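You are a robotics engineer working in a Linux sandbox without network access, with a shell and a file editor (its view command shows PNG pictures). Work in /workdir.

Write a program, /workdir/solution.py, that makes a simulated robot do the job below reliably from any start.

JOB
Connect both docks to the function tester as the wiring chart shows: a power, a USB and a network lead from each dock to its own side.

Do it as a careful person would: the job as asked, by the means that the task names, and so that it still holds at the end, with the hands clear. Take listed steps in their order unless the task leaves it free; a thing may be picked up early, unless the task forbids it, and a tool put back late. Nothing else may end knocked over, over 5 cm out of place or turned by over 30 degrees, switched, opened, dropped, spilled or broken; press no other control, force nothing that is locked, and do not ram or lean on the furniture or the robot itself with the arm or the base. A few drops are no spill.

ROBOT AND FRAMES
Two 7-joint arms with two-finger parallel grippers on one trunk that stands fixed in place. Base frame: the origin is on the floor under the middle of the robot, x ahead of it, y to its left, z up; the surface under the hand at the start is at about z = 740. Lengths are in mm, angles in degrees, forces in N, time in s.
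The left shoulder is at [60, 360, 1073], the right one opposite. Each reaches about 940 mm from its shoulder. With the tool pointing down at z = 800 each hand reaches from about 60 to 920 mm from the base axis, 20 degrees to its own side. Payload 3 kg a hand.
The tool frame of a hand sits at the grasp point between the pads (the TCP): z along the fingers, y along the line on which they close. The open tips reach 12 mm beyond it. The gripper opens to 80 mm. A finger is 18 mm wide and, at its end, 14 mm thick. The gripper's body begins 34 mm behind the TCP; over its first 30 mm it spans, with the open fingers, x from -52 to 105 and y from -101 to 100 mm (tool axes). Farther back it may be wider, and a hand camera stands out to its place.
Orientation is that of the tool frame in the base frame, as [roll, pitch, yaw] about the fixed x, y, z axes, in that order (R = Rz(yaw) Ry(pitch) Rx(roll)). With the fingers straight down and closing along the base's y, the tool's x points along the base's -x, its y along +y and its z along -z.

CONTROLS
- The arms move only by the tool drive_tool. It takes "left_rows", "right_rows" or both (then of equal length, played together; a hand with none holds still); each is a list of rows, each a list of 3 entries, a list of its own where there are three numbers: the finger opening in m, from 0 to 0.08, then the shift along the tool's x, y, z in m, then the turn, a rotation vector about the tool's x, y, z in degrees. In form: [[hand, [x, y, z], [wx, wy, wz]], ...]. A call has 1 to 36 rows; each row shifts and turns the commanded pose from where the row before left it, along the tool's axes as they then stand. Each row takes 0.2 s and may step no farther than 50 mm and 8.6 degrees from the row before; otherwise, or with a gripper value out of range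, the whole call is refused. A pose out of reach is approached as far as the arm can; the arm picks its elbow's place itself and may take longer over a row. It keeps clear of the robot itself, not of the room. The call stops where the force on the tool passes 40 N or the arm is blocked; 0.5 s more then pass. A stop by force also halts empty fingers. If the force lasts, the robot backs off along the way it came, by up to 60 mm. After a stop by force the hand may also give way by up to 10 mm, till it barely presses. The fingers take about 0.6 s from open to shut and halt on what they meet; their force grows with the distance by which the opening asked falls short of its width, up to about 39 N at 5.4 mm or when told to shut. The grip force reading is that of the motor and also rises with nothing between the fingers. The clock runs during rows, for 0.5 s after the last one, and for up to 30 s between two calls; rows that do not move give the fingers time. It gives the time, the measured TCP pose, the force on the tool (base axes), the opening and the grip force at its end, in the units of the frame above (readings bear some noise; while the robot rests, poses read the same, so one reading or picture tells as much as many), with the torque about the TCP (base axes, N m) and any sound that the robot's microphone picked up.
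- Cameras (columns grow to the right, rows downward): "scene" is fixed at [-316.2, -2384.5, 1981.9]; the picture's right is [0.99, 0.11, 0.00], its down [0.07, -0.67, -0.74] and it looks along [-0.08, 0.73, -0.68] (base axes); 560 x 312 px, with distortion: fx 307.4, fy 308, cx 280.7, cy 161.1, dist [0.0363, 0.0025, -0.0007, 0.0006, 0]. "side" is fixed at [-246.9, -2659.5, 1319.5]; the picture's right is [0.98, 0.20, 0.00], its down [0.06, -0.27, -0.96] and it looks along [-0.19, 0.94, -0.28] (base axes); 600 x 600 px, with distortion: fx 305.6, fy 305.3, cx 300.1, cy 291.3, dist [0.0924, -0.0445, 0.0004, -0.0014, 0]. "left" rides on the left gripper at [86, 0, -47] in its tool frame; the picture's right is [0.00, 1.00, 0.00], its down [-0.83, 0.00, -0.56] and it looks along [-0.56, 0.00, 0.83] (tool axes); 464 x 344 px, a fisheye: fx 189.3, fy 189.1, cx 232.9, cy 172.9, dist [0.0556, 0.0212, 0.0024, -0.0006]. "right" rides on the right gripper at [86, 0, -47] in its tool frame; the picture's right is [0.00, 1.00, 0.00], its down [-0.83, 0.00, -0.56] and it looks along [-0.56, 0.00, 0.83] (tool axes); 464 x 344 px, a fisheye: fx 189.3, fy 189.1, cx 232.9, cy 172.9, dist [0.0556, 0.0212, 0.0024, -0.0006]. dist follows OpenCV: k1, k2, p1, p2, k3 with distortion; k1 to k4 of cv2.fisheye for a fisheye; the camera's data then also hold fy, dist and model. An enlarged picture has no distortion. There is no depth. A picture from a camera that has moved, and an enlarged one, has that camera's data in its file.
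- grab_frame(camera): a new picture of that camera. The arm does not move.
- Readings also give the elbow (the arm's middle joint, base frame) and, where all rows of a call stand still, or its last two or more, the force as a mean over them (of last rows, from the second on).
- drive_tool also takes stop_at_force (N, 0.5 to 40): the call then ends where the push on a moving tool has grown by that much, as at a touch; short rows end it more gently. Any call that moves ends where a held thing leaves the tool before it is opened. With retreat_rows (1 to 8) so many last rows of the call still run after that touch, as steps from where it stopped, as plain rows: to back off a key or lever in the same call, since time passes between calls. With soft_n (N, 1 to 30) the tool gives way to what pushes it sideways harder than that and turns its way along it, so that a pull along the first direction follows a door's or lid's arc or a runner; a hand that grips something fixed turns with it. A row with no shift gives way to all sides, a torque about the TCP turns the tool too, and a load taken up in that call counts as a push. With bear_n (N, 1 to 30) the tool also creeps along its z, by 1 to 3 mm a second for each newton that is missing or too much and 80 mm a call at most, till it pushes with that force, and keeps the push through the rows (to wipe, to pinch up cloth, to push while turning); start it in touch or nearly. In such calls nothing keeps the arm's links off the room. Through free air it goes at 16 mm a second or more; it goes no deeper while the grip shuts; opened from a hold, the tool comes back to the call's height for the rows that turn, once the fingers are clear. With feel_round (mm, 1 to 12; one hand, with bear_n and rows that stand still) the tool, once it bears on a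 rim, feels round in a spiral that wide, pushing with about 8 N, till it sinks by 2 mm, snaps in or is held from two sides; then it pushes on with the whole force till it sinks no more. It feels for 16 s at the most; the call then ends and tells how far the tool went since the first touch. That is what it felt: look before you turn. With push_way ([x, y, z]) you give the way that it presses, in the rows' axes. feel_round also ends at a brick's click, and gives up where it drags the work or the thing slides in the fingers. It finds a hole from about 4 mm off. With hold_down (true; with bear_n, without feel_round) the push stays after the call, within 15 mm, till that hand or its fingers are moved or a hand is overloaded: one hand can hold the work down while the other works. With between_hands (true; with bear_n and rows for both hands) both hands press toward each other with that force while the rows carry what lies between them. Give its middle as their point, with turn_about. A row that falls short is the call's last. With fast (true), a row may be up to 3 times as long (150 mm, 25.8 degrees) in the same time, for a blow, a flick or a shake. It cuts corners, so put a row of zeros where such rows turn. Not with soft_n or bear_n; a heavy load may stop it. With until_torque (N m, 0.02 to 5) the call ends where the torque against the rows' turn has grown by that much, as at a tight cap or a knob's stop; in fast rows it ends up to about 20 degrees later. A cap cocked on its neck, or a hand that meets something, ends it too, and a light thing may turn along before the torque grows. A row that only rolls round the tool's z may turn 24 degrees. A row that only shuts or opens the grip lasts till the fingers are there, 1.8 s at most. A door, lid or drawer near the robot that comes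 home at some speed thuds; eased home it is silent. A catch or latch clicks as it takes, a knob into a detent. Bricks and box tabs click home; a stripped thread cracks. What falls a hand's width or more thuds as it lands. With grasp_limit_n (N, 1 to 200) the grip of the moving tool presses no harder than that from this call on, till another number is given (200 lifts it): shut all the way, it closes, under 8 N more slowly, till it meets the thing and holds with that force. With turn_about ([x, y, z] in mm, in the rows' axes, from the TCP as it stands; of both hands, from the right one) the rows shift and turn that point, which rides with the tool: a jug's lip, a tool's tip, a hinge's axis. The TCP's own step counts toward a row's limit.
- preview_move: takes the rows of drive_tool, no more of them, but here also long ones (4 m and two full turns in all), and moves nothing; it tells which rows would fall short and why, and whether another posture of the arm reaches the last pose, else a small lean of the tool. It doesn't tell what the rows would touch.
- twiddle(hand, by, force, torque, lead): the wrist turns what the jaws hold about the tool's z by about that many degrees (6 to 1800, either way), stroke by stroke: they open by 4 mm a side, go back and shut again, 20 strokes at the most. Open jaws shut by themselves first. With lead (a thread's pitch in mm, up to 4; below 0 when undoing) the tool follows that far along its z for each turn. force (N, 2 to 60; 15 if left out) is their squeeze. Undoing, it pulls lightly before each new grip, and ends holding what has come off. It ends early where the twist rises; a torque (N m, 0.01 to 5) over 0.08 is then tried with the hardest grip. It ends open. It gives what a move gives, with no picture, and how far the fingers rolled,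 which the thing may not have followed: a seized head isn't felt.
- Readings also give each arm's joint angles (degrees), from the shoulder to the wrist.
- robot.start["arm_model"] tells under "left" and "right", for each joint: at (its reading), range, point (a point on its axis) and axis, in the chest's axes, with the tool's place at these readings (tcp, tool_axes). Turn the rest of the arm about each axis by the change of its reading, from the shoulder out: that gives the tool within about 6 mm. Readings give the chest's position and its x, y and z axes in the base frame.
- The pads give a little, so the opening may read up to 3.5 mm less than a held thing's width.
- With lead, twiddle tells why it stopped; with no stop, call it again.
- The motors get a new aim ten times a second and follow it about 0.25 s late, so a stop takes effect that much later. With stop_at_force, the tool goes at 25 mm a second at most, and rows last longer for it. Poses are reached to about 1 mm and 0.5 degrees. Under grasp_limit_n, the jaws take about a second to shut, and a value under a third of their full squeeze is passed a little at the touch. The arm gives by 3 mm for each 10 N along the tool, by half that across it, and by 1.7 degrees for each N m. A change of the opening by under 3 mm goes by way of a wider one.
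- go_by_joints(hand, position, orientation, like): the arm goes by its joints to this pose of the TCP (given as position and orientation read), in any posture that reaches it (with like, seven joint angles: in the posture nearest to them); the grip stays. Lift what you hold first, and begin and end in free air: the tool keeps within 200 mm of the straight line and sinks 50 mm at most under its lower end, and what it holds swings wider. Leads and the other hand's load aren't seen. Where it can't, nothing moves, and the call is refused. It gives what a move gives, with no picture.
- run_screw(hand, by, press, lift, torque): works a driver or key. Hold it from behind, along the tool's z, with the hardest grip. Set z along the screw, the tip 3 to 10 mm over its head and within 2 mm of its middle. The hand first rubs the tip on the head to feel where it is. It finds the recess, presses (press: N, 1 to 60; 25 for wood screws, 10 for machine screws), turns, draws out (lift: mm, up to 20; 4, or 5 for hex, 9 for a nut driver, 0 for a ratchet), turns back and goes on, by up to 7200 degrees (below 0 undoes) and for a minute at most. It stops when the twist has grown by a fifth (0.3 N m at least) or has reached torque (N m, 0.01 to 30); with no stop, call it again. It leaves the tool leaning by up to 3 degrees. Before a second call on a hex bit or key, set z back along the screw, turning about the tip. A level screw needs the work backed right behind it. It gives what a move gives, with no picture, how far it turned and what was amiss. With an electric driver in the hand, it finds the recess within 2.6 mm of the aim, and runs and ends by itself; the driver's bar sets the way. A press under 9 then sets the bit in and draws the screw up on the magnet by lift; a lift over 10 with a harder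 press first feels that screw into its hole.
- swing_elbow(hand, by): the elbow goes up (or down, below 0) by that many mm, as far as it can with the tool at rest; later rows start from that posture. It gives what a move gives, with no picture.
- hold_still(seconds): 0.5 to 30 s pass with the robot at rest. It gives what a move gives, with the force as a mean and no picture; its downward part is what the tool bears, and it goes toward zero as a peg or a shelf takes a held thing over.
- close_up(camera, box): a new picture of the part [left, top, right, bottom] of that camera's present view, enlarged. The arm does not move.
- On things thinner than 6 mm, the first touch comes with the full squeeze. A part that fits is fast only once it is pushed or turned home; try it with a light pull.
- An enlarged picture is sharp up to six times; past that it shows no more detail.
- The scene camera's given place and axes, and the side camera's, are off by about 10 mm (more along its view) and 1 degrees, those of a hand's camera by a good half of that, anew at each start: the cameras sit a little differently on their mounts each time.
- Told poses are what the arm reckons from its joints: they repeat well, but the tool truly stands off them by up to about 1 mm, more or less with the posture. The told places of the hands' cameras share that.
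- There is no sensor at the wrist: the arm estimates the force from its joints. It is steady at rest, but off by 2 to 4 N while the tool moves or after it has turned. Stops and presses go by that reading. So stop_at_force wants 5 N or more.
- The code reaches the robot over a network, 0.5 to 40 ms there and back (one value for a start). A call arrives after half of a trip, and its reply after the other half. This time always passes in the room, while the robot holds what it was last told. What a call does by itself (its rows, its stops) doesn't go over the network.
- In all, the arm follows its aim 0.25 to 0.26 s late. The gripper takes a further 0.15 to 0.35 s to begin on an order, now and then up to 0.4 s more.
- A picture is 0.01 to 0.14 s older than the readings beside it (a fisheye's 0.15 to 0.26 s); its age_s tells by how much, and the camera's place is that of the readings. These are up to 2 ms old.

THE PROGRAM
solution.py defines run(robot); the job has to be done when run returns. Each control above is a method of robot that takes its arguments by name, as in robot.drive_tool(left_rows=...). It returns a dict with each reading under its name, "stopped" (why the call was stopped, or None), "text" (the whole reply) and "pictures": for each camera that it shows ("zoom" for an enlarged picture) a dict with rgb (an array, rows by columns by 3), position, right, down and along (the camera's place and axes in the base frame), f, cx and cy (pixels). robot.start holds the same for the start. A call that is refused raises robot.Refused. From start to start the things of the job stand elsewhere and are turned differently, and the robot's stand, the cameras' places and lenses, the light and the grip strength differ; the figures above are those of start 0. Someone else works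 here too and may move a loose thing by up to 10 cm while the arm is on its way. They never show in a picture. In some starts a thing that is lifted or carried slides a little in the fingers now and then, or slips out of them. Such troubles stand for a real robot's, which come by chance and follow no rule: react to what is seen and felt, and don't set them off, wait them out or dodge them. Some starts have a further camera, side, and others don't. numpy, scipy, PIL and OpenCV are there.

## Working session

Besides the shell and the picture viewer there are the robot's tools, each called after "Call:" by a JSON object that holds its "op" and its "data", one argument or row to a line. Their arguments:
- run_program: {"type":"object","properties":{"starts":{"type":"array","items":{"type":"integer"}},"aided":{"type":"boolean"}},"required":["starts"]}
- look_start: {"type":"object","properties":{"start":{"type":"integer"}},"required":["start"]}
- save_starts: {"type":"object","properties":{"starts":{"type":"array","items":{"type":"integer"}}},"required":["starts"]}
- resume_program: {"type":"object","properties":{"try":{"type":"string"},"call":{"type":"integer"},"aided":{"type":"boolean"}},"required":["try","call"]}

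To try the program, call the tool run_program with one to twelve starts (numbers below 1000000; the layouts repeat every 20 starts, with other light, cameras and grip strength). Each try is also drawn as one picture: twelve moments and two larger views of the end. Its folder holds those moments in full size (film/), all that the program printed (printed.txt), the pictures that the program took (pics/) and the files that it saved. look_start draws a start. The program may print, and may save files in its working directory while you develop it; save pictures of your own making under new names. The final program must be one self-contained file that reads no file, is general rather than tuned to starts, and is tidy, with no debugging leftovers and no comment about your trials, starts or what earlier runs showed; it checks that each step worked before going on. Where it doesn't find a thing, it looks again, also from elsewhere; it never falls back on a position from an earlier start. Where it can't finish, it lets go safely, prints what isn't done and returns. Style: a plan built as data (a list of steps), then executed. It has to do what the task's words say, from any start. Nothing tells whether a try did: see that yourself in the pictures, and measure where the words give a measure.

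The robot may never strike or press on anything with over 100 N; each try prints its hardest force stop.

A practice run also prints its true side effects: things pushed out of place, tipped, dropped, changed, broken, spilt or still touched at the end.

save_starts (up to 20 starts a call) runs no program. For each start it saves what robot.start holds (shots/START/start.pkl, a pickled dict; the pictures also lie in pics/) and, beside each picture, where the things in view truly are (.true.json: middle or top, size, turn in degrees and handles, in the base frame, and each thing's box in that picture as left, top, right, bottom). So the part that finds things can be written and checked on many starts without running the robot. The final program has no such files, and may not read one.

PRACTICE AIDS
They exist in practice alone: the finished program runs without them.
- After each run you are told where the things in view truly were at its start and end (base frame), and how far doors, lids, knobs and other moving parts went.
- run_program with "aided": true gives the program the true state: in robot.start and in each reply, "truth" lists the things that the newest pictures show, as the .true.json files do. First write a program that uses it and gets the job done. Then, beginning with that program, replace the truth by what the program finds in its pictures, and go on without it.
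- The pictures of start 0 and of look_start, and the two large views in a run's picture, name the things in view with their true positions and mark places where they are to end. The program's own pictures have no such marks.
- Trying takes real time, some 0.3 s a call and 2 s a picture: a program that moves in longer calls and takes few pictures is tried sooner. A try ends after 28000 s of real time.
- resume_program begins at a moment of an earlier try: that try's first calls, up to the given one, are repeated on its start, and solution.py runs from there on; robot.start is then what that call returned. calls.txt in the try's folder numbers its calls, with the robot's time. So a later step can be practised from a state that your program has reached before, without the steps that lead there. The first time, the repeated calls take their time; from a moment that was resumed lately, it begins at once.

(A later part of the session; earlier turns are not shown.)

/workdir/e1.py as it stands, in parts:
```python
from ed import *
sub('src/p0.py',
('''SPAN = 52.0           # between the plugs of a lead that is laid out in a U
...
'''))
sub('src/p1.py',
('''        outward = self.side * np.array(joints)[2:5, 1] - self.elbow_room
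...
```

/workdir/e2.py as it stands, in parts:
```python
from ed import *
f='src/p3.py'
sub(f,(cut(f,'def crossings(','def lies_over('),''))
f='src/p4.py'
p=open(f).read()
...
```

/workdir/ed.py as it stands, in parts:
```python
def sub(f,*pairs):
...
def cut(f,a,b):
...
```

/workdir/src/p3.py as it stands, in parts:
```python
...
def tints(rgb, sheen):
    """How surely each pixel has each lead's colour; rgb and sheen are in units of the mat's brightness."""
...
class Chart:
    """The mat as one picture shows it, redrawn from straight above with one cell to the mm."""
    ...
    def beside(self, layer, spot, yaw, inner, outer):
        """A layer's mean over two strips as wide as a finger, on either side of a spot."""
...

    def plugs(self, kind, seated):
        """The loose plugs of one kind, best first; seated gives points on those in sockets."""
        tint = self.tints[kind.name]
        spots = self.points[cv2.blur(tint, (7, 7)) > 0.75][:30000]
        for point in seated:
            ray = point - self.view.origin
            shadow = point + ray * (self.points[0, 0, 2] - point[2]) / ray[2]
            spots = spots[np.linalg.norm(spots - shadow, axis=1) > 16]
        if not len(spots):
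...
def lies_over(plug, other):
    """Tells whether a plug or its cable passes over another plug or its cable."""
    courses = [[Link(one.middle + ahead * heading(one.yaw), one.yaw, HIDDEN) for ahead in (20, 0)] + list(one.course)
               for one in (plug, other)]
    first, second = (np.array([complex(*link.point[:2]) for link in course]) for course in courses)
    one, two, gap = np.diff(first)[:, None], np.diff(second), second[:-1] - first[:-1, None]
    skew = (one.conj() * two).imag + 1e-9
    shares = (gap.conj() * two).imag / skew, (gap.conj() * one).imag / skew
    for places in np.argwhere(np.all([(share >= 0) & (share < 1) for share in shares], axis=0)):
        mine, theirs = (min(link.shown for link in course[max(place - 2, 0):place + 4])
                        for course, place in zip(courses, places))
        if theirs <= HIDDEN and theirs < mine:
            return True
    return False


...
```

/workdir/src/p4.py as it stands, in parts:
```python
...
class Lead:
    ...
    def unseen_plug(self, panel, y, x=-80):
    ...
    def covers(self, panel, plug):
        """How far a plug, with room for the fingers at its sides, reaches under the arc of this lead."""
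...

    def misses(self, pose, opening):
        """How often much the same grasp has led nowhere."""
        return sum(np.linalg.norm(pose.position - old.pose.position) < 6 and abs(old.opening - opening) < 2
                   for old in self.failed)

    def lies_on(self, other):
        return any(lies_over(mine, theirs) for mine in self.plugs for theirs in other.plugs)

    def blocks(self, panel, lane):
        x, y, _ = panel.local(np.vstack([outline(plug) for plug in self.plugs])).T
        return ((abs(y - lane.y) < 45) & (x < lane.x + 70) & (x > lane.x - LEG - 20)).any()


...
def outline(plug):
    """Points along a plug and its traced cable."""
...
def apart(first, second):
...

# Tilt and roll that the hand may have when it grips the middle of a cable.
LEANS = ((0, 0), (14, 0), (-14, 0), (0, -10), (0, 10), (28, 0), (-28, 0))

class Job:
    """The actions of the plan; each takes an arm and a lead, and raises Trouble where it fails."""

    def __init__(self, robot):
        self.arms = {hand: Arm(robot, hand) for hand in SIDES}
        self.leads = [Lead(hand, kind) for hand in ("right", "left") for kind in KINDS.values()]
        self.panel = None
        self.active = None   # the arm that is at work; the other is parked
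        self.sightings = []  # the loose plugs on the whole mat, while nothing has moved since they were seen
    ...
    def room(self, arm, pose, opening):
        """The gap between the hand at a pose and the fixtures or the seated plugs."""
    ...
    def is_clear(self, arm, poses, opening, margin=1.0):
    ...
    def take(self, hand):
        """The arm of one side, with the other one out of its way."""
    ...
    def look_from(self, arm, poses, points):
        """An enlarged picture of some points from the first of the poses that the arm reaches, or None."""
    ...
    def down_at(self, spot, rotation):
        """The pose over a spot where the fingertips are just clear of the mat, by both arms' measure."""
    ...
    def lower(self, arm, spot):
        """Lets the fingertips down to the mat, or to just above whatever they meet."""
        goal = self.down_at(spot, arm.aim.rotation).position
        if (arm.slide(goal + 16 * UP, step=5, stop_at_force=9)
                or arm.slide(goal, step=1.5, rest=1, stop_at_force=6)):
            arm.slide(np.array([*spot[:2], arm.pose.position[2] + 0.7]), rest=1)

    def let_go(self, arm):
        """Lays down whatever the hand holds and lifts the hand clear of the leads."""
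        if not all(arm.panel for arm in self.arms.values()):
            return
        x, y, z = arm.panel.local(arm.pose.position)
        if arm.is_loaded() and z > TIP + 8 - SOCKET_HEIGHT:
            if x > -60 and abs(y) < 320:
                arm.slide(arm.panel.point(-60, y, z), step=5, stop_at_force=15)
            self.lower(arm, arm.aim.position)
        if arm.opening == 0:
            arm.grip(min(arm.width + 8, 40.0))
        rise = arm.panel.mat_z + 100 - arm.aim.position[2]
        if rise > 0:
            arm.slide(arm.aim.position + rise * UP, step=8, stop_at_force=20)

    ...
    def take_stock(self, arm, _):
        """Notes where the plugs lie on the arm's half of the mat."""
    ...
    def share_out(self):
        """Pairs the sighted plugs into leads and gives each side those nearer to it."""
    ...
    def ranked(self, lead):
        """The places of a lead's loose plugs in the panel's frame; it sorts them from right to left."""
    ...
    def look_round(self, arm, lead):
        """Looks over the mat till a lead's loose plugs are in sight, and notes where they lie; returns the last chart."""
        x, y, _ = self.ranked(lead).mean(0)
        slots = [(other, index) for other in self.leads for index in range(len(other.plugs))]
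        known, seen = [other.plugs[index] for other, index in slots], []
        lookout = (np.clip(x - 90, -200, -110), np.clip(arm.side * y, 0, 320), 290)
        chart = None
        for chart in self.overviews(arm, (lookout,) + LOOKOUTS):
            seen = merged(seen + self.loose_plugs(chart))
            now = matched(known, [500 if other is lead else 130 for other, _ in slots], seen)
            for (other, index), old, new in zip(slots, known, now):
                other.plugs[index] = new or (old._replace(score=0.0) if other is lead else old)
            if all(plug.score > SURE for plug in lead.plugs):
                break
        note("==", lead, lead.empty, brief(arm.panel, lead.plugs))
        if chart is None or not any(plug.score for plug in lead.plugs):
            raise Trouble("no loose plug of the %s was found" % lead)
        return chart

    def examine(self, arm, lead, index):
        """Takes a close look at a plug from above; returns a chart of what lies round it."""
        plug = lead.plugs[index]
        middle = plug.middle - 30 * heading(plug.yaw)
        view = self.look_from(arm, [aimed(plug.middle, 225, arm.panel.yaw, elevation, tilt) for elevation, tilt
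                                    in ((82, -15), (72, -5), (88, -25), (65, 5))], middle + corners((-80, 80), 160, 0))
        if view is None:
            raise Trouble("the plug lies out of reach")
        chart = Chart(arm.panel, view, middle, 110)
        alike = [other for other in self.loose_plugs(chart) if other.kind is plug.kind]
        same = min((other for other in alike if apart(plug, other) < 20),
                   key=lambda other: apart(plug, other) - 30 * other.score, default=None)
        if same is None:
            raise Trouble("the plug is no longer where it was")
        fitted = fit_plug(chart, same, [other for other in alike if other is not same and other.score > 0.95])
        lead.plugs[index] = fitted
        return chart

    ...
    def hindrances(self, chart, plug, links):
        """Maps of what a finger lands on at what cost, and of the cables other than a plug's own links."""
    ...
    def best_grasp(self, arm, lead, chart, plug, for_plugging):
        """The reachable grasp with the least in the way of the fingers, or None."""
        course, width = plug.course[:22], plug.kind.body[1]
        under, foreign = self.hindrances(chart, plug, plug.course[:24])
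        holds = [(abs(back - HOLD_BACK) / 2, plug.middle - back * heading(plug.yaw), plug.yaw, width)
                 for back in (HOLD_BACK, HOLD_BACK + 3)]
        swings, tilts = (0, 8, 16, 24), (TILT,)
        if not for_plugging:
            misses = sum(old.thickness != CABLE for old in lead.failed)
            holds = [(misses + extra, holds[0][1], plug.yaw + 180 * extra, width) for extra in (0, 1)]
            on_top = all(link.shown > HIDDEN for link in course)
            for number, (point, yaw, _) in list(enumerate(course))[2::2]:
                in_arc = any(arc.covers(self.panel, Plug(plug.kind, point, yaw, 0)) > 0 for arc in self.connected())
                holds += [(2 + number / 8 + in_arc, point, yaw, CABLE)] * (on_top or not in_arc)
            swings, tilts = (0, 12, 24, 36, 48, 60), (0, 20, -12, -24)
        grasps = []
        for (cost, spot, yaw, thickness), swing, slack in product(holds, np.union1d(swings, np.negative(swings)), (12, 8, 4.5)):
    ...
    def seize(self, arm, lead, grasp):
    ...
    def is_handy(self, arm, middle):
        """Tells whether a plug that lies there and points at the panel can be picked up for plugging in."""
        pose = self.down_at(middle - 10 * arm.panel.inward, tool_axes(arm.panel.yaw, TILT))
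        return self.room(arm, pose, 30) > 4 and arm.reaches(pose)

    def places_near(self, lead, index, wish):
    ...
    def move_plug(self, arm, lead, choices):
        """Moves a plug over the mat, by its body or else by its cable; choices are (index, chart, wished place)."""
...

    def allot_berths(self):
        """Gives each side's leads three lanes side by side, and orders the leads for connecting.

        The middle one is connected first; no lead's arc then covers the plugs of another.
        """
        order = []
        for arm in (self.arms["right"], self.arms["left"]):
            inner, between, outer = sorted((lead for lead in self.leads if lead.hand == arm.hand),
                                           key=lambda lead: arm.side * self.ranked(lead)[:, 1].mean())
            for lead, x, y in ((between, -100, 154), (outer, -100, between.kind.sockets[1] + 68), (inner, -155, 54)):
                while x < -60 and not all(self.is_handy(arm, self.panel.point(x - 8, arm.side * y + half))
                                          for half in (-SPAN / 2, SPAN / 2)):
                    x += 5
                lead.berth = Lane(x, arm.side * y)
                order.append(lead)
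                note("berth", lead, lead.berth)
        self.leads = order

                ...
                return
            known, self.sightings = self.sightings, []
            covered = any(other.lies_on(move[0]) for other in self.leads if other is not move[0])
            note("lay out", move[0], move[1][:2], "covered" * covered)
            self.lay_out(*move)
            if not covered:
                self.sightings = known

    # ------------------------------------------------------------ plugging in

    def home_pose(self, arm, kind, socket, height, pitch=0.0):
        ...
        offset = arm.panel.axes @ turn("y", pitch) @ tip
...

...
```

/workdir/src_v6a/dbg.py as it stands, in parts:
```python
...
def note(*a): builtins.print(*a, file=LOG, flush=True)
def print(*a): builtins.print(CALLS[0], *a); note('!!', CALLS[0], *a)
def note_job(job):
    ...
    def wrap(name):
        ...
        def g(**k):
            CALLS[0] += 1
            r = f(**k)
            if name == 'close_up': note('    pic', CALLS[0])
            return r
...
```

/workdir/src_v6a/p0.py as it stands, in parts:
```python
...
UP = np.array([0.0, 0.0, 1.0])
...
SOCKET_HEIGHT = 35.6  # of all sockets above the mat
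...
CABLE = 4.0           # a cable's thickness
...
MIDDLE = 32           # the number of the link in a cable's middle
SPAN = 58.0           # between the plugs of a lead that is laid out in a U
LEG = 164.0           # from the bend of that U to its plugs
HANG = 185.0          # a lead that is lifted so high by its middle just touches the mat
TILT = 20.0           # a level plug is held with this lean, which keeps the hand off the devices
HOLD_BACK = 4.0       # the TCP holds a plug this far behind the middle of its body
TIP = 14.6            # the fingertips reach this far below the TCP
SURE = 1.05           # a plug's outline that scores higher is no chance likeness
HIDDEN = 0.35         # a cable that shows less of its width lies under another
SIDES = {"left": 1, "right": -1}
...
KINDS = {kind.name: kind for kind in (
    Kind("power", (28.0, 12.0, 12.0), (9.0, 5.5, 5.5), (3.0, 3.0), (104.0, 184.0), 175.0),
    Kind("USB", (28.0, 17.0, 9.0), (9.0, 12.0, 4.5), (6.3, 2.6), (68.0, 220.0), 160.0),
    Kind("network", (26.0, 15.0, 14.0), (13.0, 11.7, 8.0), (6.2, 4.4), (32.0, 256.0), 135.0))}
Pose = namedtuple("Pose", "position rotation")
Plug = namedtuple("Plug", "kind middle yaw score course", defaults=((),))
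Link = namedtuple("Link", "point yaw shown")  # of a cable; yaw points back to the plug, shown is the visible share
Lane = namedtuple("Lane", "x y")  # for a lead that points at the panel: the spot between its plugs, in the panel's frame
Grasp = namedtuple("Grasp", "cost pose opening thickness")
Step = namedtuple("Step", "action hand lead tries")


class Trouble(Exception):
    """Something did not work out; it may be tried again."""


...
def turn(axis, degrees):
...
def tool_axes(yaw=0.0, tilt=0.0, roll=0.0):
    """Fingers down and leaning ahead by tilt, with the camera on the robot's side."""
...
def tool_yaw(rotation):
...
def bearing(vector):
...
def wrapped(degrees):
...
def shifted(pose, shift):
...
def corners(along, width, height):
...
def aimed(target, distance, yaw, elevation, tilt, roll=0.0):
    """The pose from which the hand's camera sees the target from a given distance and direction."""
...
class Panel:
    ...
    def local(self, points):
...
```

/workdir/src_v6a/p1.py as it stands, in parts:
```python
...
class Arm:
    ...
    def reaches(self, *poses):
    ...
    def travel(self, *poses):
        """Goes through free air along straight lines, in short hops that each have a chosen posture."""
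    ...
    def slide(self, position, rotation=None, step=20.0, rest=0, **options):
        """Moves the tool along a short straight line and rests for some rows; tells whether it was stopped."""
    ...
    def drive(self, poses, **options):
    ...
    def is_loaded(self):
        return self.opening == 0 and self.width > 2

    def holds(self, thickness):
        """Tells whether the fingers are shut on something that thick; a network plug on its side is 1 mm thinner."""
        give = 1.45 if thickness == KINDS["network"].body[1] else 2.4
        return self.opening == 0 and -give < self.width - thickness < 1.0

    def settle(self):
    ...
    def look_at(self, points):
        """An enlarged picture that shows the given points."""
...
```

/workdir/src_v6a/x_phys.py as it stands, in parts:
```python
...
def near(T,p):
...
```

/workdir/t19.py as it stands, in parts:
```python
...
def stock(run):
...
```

View /workdir/v/a.png

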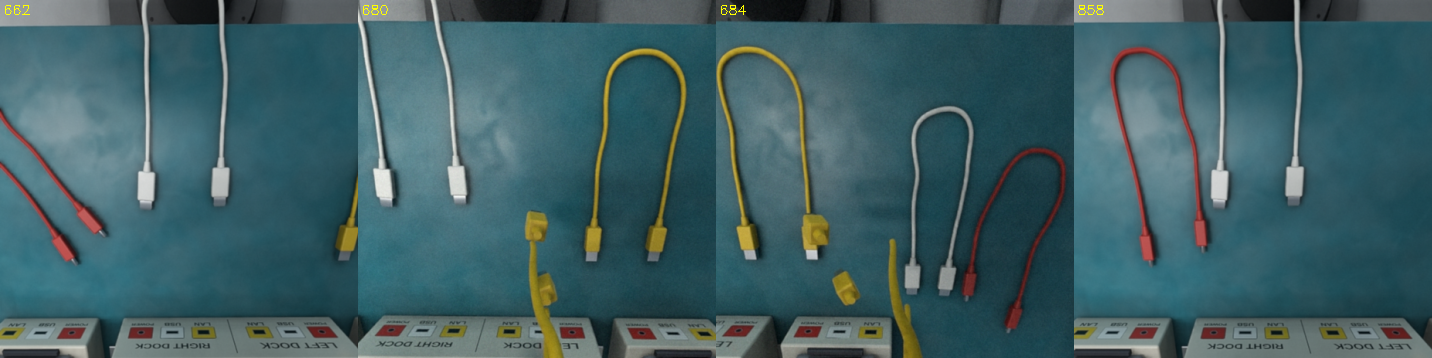

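```bash
cd /workdir && cat > e3.py <<'EOF'
from ed import *
f='src/p0.py'
sub(f,('''HANG = 185.0          # a lead that is lifted so high by its middle just touches the mat
''','''HANG = 185.0          # a lead that is lifted so high by its middle just touches the mat
ALOFT = 310.0         # at this height it hangs clear of the devices
'''))
f='src/p1.py'
sub(f,('return self.opening == 0 and self.width > 2','return self.opening == 0 and self.width > 0.8'),
('''        give = 1.45 if thickness == KINDS["network"].body[1] else 2.4
''','''        give = {KINDS["network"].body[1]: 1.45, CABLE: 3.2}.get(thickness, 2.4)
'''))
f='src/p3.py'
sub(f,('if theirs <= HIDDEN and theirs < mine:','if theirs < mine:'),
('''    def plugs(self, kind, seated):''','''    def is_taken(self, lane, kind):
        """Tells whether a lead of another kind lies in a lane."""
        inside = lane.contains(self.x, self.y)
        return sum((tint[inside] > 0.6).sum() for name, tint in self.tints.items() if name != kind.name) > 250

    def plugs(self, kind, seated):'''))
f='src/p0.py'
sub(f,('''Lane = namedtuple("Lane", "x y")  # for a lead that points at the panel: the spot between its plugs, in the panel's frame
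''',''),
('''class Trouble(Exception):''','''class Lane(namedtuple("Lane", "x y")):
    """Room for a lead that points at the panel; x and y give the spot between its plugs in the panel's frame."""

    def contains(self, x, y):
        return (abs(y - self.y) < 45) & (x < self.x + 50) & (x > self.x - LEG - 20)


class Trouble(Exception):'''))
f='src/p4.py'
sub(f,
(cut(f,'    def misses(self, pose, opening):','    def lies_on('),'''    def misses(self, pose, opening):
        """How much a grasp has in common with those that have led nowhere."""
        gaps = [(np.linalg.norm(pose.position - old.pose.position), np.linalg.norm(pose.rotation - old.pose.rotation),
                 abs(opening - old.opening)) for old in self.failed]
        return sum(0.5 * (shift < 6) * (1 + (spread < 2)) + 0.5 * (shift < 40 and spin < 0.2)
                   for shift, spin, spread in gaps)

    def front(self):
        return np.mean([plug.middle for plug in self.plugs], axis=0)

'''),
('''        return ((abs(y - lane.y) < 45) & (x < lane.x + 70) & (x > lane.x - LEG - 20)).any()''',
 '''        return lane.contains(x, y).any()'''),
(cut(f,'# Tilt and roll that the hand may have','class Job:'),'''# Lanes where a lead can wait while its berth is taken; beside the docks they reach further ahead.
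SPARE_LANES = [Lane(x, y) for y in range(-375, 420, 20) for x in (-100, -50, 0) if abs(y) > 330 or x < -60]

# Tilts that the hand may have when it grips the middle of a cable.
LEANS = (0, 14, -14, 28, -28)


'''),
('''        if (arm.slide(goal + 16 * UP, step=5, stop_at_force=9)
                or arm.slide(goal, step=1.5, rest=1, stop_at_force=6)):
''','''        last_bit = [Pose(goal + height * UP, arm.aim.rotation) for height in (*np.arange(14.5, 2, -1.5), 1.6, 1, 0.5, 0, 0)]
        if arm.slide(goal + 16 * UP, step=5, stop_at_force=9) or arm.drive(last_bit, stop_at_force=6):
'''),
('''            arm.grip(min(arm.width + 8, 40.0))''','''            arm.grip(arm.width + 8 if arm.is_loaded() else 32.0)  # a cable may be caught above the pads'''),
('''            for (other, index), old, new in zip(slots, known, now):
                other.plugs[index] = new or (old._replace(score=0.0) if other is lead else old)
''','''            for (other, index), old, new in zip(slots, known, now):
                if other is lead:
                    other.plugs[index] = new or old._replace(score=0.0)
                elif new and new.score > SURE:
                    other.plugs[index] = new
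'''),
('''        view = self.look_from(arm, [aimed(plug.middle, 225, arm.panel.yaw, elevation, tilt) for elevation, tilt
                                    in ((82, -15), (72, -5), (88, -25), (65, 5))], middle + corners((-80, 80), 160, 0))
''','''        poses = [aimed(plug.middle, 225, arm.panel.yaw + arm.side * yaw, elevation, tilt) for yaw, elevation, tilt
                 in ((0, 82, -15), (0, 72, -5), (0, 88, -25), (0, 65, 5), (35, 65, 5), (60, 62, 12))]
        view = self.look_from(arm, poses, middle + corners((-80, 80), 160, 0))
'''),
('misses = sum(old.thickness != CABLE for old in lead.failed)','misses = sum(1.5 for old in lead.failed if old.thickness != CABLE)'),
('''        pose = self.down_at(middle - 10 * arm.panel.inward, tool_axes(arm.panel.yaw, TILT))
        return self.room(arm, pose, 30) > 4 and arm.reaches(pose)
''','''        poses = (self.down_at(middle - 10 * arm.panel.inward, tool_axes(arm.panel.yaw + swing, TILT)) for swing in (0, 8))
        return any(self.room(arm, pose, 30) > 4 and arm.reaches(pose) for pose in poses)
'''),
(cut(f,'    def allot_berths(self):','    # ------------------------------------------------------------ plugging in'),'''    def berth_near(self, lead, x, y, arcs):
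        """The nearest lane, further ahead and further out, where plugs are handy and not under the given leads' arcs."""
        def plugs(lane):
            return [lead.unseen_plug(self.panel, lane.y + half, lane.x + error) for half in (-38, 38) for error in (-8, 8)]

        for ahead in range(x, -44, 5):
            lane = Lane(ahead, lead.side * y)
            while any(arc.covers(self.panel, plug) > 0 for arc in arcs for plug in plugs(lane)):
                lane = Lane(ahead, lane.y + 5 * lead.side)
            if all(self.is_handy(self.arms[lead.hand], plug.middle) for plug in plugs(lane)[::2]):
                break
        return lane

    def allot_berths(self):
        """Gives each side's leads three lanes side by side, and orders the leads for connecting.

        The middle one is connected first; no lead's arc then covers the plugs of another.
        """
        order = []
        for hand in ("right", "left"):
            inner, between, outer = sorted((lead for lead in self.leads if lead.hand == hand),
                                           key=lambda lead: lead.side * self.panel.local(lead.front())[1])
            for lead, x, y, arcs in ((between, -100, 154, []), (outer, -100, 254, [between]), (inner, -155, 54, [])):
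                lead.berth = self.berth_near(lead, x, y, arcs)
                order.append(lead)
                note("berth", lead, lead.berth)
        self.leads = order

    def is_laid_out(self, lead):
        """Tells whether a lead lies straight in its berth, and clear of the arcs of those that are connected before it."""
        self.ranked(lead)
        arcs = self.leads[:self.leads.index(lead)]
        for plug, side in zip(lead.plugs, (-1, 1)):
            outward = side * (self.panel.local(outline(plug)[:24])[:, 1] - lead.berth.y)
            if (outward.min() < 0 or outward.max() > 52 or abs(wrapped(plug.yaw - self.panel.yaw)) > 32
                    or any(arc.covers(self.panel, plug) > 3 for arc in arcs)
                    or not self.is_handy(self.arms[lead.hand], plug.middle)):
                return False
        return apart(*lead.plugs) > 30

    def next_lead(self):
        """Which lead to move now and the lanes for it, best first; None when all are in their berths.

        A lead on top goes first, and waits in a spare lane if others are in its berth.
        """
        astray, moves = [lead for lead in self.leads if lead.handled < 6 and not self.is_laid_out(lead)], []
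        for lead in self.leads:
            others = [other for other in self.leads if other is not lead]
            waiting = [other for other in astray if other is not lead]
            in_the_way = any(lead.lies_on(other) or lead.blocks(self.panel, other.berth) for other in waiting)
            if lead.handled >= 6 or not (in_the_way or lead in astray):
                continue
            taken = lead not in astray or any(other.blocks(self.panel, lead.berth) for other in others)
            lanes = sorted([(8 * taken, lead.berth)] + [
                (6 - 4 * in_the_way + abs(lane.y - lead.berth.y) / 500 + 0.01 * abs(lane.x + 50), lane) for lane in SPARE_LANES
                if not any(other.blocks(self.panel, lane) for other in others)
                and all(abs(lane.y - other.berth.y) > 84 for other in waiting)])
            effort = 4 * any(other.lies_on(lead) for other in others) + lead.handled + (lead.hand != self.active.hand) / 3
            moves.append((effort + lanes[0][0], lead, [lane for _, lane in lanes]))
        return min(moves, key=lambda move: move[0])[1:] if moves else None

    def middle_grips(self, lead, chart):
        """Places near the middle of a cable where it can be gripped alone: cost, link and opening, the best first."""
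        grips = []
        for plug in lead.plugs:
            under, foreign = self.hindrances(chart, plug, plug.course[MIDDLE - 12:])
            for number in range(MIDDLE - 6, min(MIDDLE + 1, len(plug.course) - 3)):
                point, yaw, _ = link = plug.course[number]
                askew = abs(np.cos(np.radians(yaw - bearing(lead.front() - point))))
                cost, opening = min((6 * chart.beside(under, point, yaw, opening / 2, opening / 2 + 16) + (18 - opening) / 10
                                     + 80 * chart.beside(foreign, point, yaw, 1, opening / 2), opening) for opening in (18, 13, 9))
                if min(near.shown for near in plug.course[number - 2:number + 3]) > HIDDEN:
                    grips.append((cost + (MIDDLE - number) / 3 + 20 * max(0, askew - 0.75), link, opening))
        return sorted((grip for grip in grips if grip[0] < 0.5 + 1.5 * lead.handled), key=lambda grip: grip[0])

    def lifts(self, lead, chart):
        """The ways to lift a lead by its middle till it hangs free, the best first."""
        found = []
        for (cost, link, opening), arm, tilt, half_turn in product(self.middle_grips(lead, chart)[:8], self.arms.values(),
                                                                   LEANS, (0, 180)):
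            grip = self.down_at(link.point, tool_axes(link.yaw + half_turn, tilt))
            ahead = (lead.front() - grip.position) * (1, 1, 0)
            way = [shifted(grip, 200 * np.sin(angle) * UP + (1 - np.cos(angle)) * ahead) for angle in np.radians((15, 40, 65))]
            cost += abs(tilt) / 50 + 0.7 * (arm.hand != lead.hand) + lead.misses(grip, opening)
            found.append(Lift(Grasp(cost, grip, opening, CABLE), arm, way + [shifted(grip, ahead + ALOFT * UP)],
                              turn("z", self.panel.yaw - bearing(ahead)) @ grip.rotation))
        return [lift for lift in sorted(found, key=lambda lift: lift.grasp.cost)
                if self.is_open(lift.arm, [lift.grasp.pose] + lift.way)]

    def is_open(self, arm, way):
        """Tells whether a hand that holds a cable can go a way up from the mat."""
        return arm.reaches(*way) and self.is_clear(arm, way, 18, 8)

    def way_down(self, lead, lift, lane):
        """The poses that lay a hanging lead down taut in a lane; None if it could not be laid or fetched there."""
        end = self.down_at(self.panel.point(lane.x - LEG, lane.y), lift.rotation)
        drag = 40 if abs(lane.y) > 320 else np.clip(-55 - lane.x, 10, 40)
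        way = [shifted(end, (HANG + drag) * self.panel.inward + ALOFT * UP)]
        way += [shifted(end, HANG * np.cos(angle) * UP + (HANG * (1 - np.sin(angle)) + drag * (1 - angle / 1.5))
                        * self.panel.inward) for angle in np.radians((0, 17, 34, 51, 68, 84))]
        fetch = [shifted(end, self.panel.axes @ (-12, aside, 0)) for aside in (-15, 15) if lane != lead.berth]
        return way if self.is_open(lift.arm, way[::-1]) and lift.arm.reaches(*fetch) else None

    def seek_lane(self, lead, lift, lanes):
        """Takes a hanging lead to the first lane that it finds free, or else to the first one; returns it and the way down."""
        arm, charts = lift.arm, []
        for lane in lanes:
            way = not any(chart.is_taken(lane, lead.kind) for chart in charts) and self.way_down(lead, lift, lane)
            if way:
                middle = arm.panel.point(lane.x - 70, lane.y, -SOCKET_HEIGHT)
                arm.travel(way[0])
                arm.settle()
                charts.append(Chart(arm.panel, arm.look_at(middle + corners((-120, 120), 240, 0)), middle, 160))
                if not charts[-1].is_taken(lane, lead.kind):
                    return lane, way
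                note("  taken", lane)
        return lanes[0], self.way_down(lead, lift, lanes[0])

    def draw_forward(self, arm, lead, lane):
        """Pulls a lead by its plugs ahead and toward a lane, so that its middle comes onto the mat or out from among others."""
        places = self.ranked(lead)
        x, y, _ = places.mean(0)
        aside = np.clip(lane.y - y, -50, 50) * (abs(lane.y - y) < 120)
        for index in np.argsort(places[:, 0] - places[:, 1] * aside / 50):
            wish = (np.clip(x + 45, -85, -50), y + aside + (index - 0.5) * SPAN)
            if np.linalg.norm(self.ranked(lead)[index, :2] - wish) > 15:
                self.move_plug(arm, lead, [(index, self.examine(arm, lead, index), wish)])
                self.look_round(arm, lead)

    def lay_out(self, lead, lanes):
        """Moves a lead into one of the lanes, or at least nearer to being lifted."""
        lead.handled += 1
        lifts = self.lifts(lead, self.look_round(self.take(lead.hand), lead))
        lane, lift = next((pair for pair in product(lanes[:12], lifts[:24]) if self.way_down(lead, *pair[::-1])), (None, None))
        if lift is None:
            return self.draw_forward(self.active, lead, lanes[0])
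        arm = self.take(lift.arm.hand)
        note("  lift", lead, arm.hand, "at", arm.panel.local(lift.grasp.pose.position)[:2].round(), "to", lane)
        self.seize(arm, lead, lift.grasp)
        if arm.slide(lift.way[0].position, step=5, stop_at_force=10):
            raise Trouble("the lead is caught" if arm.is_loaded() else "the lead slipped from the fingers")
        arm.travel(*lift.way[1:])
        lane, way = self.seek_lane(lead, lift, lanes[lanes.index(lane):])
        arm.travel(*way)
        if not arm.is_loaded():
            raise Trouble("the lead slipped from the fingers")
        lead.plugs = [lead.unseen_plug(self.panel, lane.y + half, lane.x) for half in (-SPAN / 2, SPAN / 2)]
        lead.failed.clear()
        self.let_go(arm)
        self.look_round(self.take(lead.hand), lead)

    def sort_out(self, *_):
        """Lays every lead out in its berth, and takes stock anew after whatever may have dragged other leads along."""
        while True:
            if not self.sightings:
                for hand in sorted(SIDES, key=lambda hand: hand != self.active.hand):
                    self.take_stock(self.take(hand), None)
                self.share_out()
            move = self.next_lead()
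            if move is None:
                return
            known, self.sightings = self.sightings, []
            covered = any(other.lies_on(move[0]) for other in self.leads if other is not move[0])
            note("lay out", move[0], move[1][:2], "covered" * covered)
            self.lay_out(*move)
            if not covered:
                self.sightings = known

'''))
sub('src/p0.py',('''Step = namedtuple(''','''Lift = namedtuple("Lift", "grasp arm way rotation")  # rotation: of the hand when the lead points at the panel
Step = namedtuple('''))
sub('src/dbg.py',('''            CALLS[0] += 1
''','''            CALLS[0] += 1
            if CALLS[0] > 2300: raise SystemExit('too long')
'''))
EOF
python3 e3.py && sh build.sh
cat > t23.py <<'EOF'
from t19 import *
from multiprocessing import Pool
def sim(run):
    job,charts=stock(run); job.active=job.arms['right']; job.allot_berths()
    out=run+' %d,%d '%tuple(job.panel.origin[:2].round())+str([tuple(int(v) for v in l.berth) for l in job.leads])+'\n'
    moved=set()
    for k in range(16):
        m=job.next_lead()
        if not m: break
        l,lanes=m; l.handled+=1; t0=time.time()
        cov=any(o.lies_on(l) for o in job.leads if o is not l)
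        if l in moved: c=charts[0]; job.hindrances=lambda *a:(0*c.cables,0*c.cables)
        else:
            mid=outline(l.plugs[0])[:MIDDLE].mean(0); c=min(charts,key=lambda c:np.linalg.norm(c.view.origin-mid)); job.__dict__.pop('hindrances',None)
        lifts=job.lifts(l,c); job.active=job.arms[l.hand]
        lane, lift = next((pair for pair in product(lanes[:12], lifts[:24]) if job.way_down(l, *pair[::-1])), (None, None))
        if lift: s='%s%s%s %.1f/%d y%d'%(lift.arm.hand[0],tuple(int(v) for v in lane),'' if lane==lanes[0] else '!',lift.grasp.cost,lift.grasp.opening,tool_yaw(lift.grasp.pose.rotation))
        else:
            x,y,_=job.ranked(l).mean(0); lane=Lane(np.clip(x+45,-85,-50),y+np.clip(lanes[0].y-y,-50,50)*(abs(lanes[0].y-y)<120)); s='PULL(%d,%d)%s'%(x,y,'' if not job.middle_grips(l,c) else ' unreachable %d'%len(lifts))
        out+=' | '+l.hand[0]+l.kind.name[0]+'*'*cov+' '+s+(' %.0fs'%(time.time()-t0) if time.time()-t0>12 else '')
        P=job.panel; l.plugs=[]; moved.add(l)
        for sg in (-1,1):
            pts=[(lane.x-23-5*i,lane.y+sg*29,0) for i in range(23)]+[(lane.x-135-29*np.sin(a),lane.y+sg*29*np.cos(a),-sg*np.degrees(a)) for a in np.linspace(0,np.pi,19)]
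            l.plugs.append(Plug(l.kind,P.point(lane.x,lane.y+sg*29,-30),0,1.4,[Link(P.point(x,y,-30),-w,1) for x,y,w in pts if x>-280]))
    return out
if __name__=='__main__':
    with Pool(2) as pool:
        for o in pool.imap(sim,sys.argv[1:]): print(o,flush=True)
EOF
export OMP_NUM_THREADS=1; time python3 t23.py 026_start1 026_start14 026_start17 026_start12 026_start6 026_start16
```

```text
026_start1 530,10 [(-100, -154), (-75, -254), (-155, -54), (-100, 154), (-65, 319), (-155, 54)]
 | rn l(-75, -254) 0.7/18 y-114 | rp r(-100, -154) 0.3/18 y64 | rU r(-155, -54) 0.0/18 y73 | lp l(-155, 54) 0.0/18 y-99 12s | lU* PULL(-58,270) | ln PULL(-74,158)
026_start14 530,11 [(-100, -154), (-75, -254), (-155, -54), (-100, 154), (-60, 319), (-155, 54)]
 | rn l(-75, -254) 2.3/18 y-84 | lU PULL(-159,263) | lU r(-60, 319) 1.0/18 y90 | rU* r(-155, -54) 0.0/18 y78 | lp l(-155, 54) 0.0/18 y-85
026_start17 680,11 [(-100, -154), (-100, -254), (-155, -54), (-100, 154), (-100, 294), (-155, 54)]
 | rn r(-100, -254) 0.0/18 y72 | lp PULL(-118,43) | lp l(-155, 54) 0.0/18 y-90 | ln PULL(-154,140) | lU PULL(-177,253) | rp PULL(-68,-178) | rp r(-50, -335) 0.0/18 y-90 | rU PULL(-64,-79) | rU r(-155, -54) 0.0/18 y-90 | rp r(-100, -154) 0.0/18 y-90
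026_start12 679,10 [(-100, -154), (-100, -254), (-155, -54), (-100, 154), (-100, 294), (-155, 54)]
 | rU r(-155, -54) 0.0/18 y-96 | lU l(-100, 294) 0.0/18 y-106 | lp l(-155, 54) 0.3/18 y-100 | rn* PULL(-71,-241) | rp r(-100, -154) 0.0/18 y-76 | rn r(-100, -254) 0.0/18 y-90
026_start6 530,11 [(-100, -154), (-75, -254), (-155, -54), (-100, 154), (-60, 319), (-155, 54)]
 | ln r(-100, 154) 0.7/18 y63 | lU r(-60, 319) 1.0/18 y102 | lp PULL(-43,48) | lp l(-50, -355)! 0.6/18 y-90 | rU PULL(-121,20) | rU r(-155, -54) 0.0/18 y90 | lp r(-155, 54) 2.3/18 y59 | rn* l(-100, -315)! 1.0/18 y-115 | rp l(-100, -154) 1.4/18 y-28 | rn l(-75, -254) 0.7/18 y-90
026_start16 680,11 [(-100, -154), (-100, -254), (-155, -54), (-100, 154), (-100, 294), (-155, 54)]
 | rp r(-100, -154) 0.0/18 y-94 | ln l(-100, 154) 0.0/18 y-67 | lU l(-100, 294) 0.0/18 y-75 | rU* r(-155, -54) 1.5/18 y-72 | lp PULL(-57,75) | lp l(-155, 54) 0.0/18 y-90
real	3m41.157s
user	6m48.313s
sys	0m23.120s
```

```bash
cd /workdir && cat > t25.py <<'EOF'
from t19 import *
run,name=sys.argv[1],sys.argv[2]
job,charts=stock(run); job.active=job.arms['right']
l=[l for l in job.leads if l.hand[0]+l.kind.name[0]==name][0]; l.handled=9
mid=outline(l.plugs[0])[:MIDDLE].mean(0); c=min(charts,key=lambda c:np.linalg.norm(c.view.origin-mid))
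print([len(p.course) for p in l.plugs])
for cost,link,op in job.middle_grips(l,c): print('%.1f'%cost,job.panel.local(link.point)[:2].round(),round(link.yaw),op,round(float(link.shown),2),end=' | ')
for p in l.plugs: print('\n',[round(float(k.shown),1) for k in p.course[20:]])
EOF
python3 t25.py 026_start17 rp; python3 t25.py 026_start17 rU; python3 t25.py 026_start16 lp; python3 t25.py 026_start12 rn
```

```text
[50, 50]
3.2 [-233. -150.] -93 9 1.05 | 3.3 [-232. -146.] 68 9 1.08 | 3.3 [-232. -145.] -104 9 1.05 | 3.7 [-230. -141.] 54 18 1.1 | 4.1 [-233. -155.] -82 9 1.05 | 4.6 [-227. -137.] 44 13 1.16 | 5.5 [-224. -134.] 33 9 1.16 | 7.4 [-220. -131.] 24 9 1.15 | 9.7 [-215. -129.] 16 9 1.23 | 11.3 [-233. -160.] -70 9 1.11 | 12.9 [-210. -128.] 9 9 1.21 | 
 [1.2, 1.2, 1.2, 1.2, 1.2, 1.2, 1.2, 1.2, 1.2, 1.2, 1.2, 1.1, 1.1, 1.1, 1.1, 1.2, 1.2, 1.2, 1.2, 1.2, 1.2, 1.4, 1.3, 1.3, 1.2, 1.2, 1.2, 1.2, 1.2, 1.2]

 [1.2, 1.3, 1.3, 1.4, 1.2, 1.2, 1.2, 1.2, 1.2, 1.1, 1.1, 1.1, 1.0, 1.1, 1.1, 1.1, 1.2, 1.2, 1.2, 1.2, 1.2, 1.2, 1.2, 1.2, 1.2, 1.2, 1.2, 1.2, 1.2, 1.3]
[50, 50]
2.3 [-211. -156.] 108 9 0.86 | 2.8 [-208. -160.] 120 9 0.83 | 3.0 [-210. -156.] -58 9 0.87 | 3.9 [-212. -151.] 99 9 0.9 | 5.5 [-208. -161.] -50 9 0.81 | 6.5 [-213. -146.] 87 9 0.8 | 7.5 [-204. -165.] -39 9 0.79 | 7.8 [-192. -172.] -12 9 0.78 | 7.8 [-196. -170.] -21 9 0.83 | 8.0 [-201. -168.] -30 9 0.84 | 8.6 [-187. -173.] 0 13 0.75 | 13.0 [-213. -141.] 75 9 0.83 | 
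 [0.9, 0.9, 0.9, 0.9, 0.9, 0.8, 0.8, 0.8, 0.8, 0.8, 0.8, 0.8, 0.9, 0.9, 0.8, 0.8, 0.8, 0.7, 0.0, 0.0, 0.1, 0.8, 0.8, 0.9, 0.9, 0.9, 0.9, 0.9, 0.9, 0.9]

 [0.9, 0.8, 0.8, 0.4, 0.0, 0.0, 0.5, 0.8, 0.8, 0.8, 0.9, 0.9, 0.8, 0.8, 0.8, 0.8, 0.8, 0.8, 0.8, 0.8, 0.9, 0.9, 0.9, 0.9, 0.9, 0.9, 0.8, 0.9, 0.9, 0.7]
[50, 50]
2.9 [-211.   61.] 48 18 1.06 | 3.5 [-211.   23.] -39 9 1.15 | 3.6 [-215.   26.] -48 9 1.08 | 3.8 [-214.   57.] 54 18 1.04 | 3.8 [-208.   20.] -28 9 1.13 | 4.0 [-203.   17.] -20 9 1.13 | 6.4 [-198.   15.] -9 9 1.14 | 
 [1.1, 1.0, 1.1, 1.1, 1.1, 1.1, 1.1, 1.0, 1.0, 1.1, 0.0, 0.0, 1.0, 1.1, 1.1, 1.1, 1.1, 1.1, 1.1, 1.2, 1.2, 1.2, 1.2, 1.2, 1.2, 1.2, 1.3, 1.2, 1.1, 1.1]

 [1.2, 1.2, 1.2, 1.2, 1.2, 1.2, 1.1, 1.1, 1.1, 1.1, 1.1, 1.1, 1.1, 0.0, 0.1, 1.1, 1.1, 1.1, 1.1, 1.1, 1.1, 1.1, 1.1, 1.1, 1.0, 1.1, 1.1, 1.1, 1.1, 1.1]
[32, 30]
11.1 [-220. -198.] -18 18 1.84 | 12.0 [-216. -199.] -16 13 1.85 | 13.7 [-211. -201.] -16 9 1.81 | 
 [1.4, 1.4, 1.4, 1.4, 1.5, 1.7, 1.8, 1.8, 1.8, 1.8, 1.5, 0.6]

 [0.8, 1.1, 1.1, 1.1, 1.1, 1.1, 1.1, 1.0, 0.8, 0.7]
```

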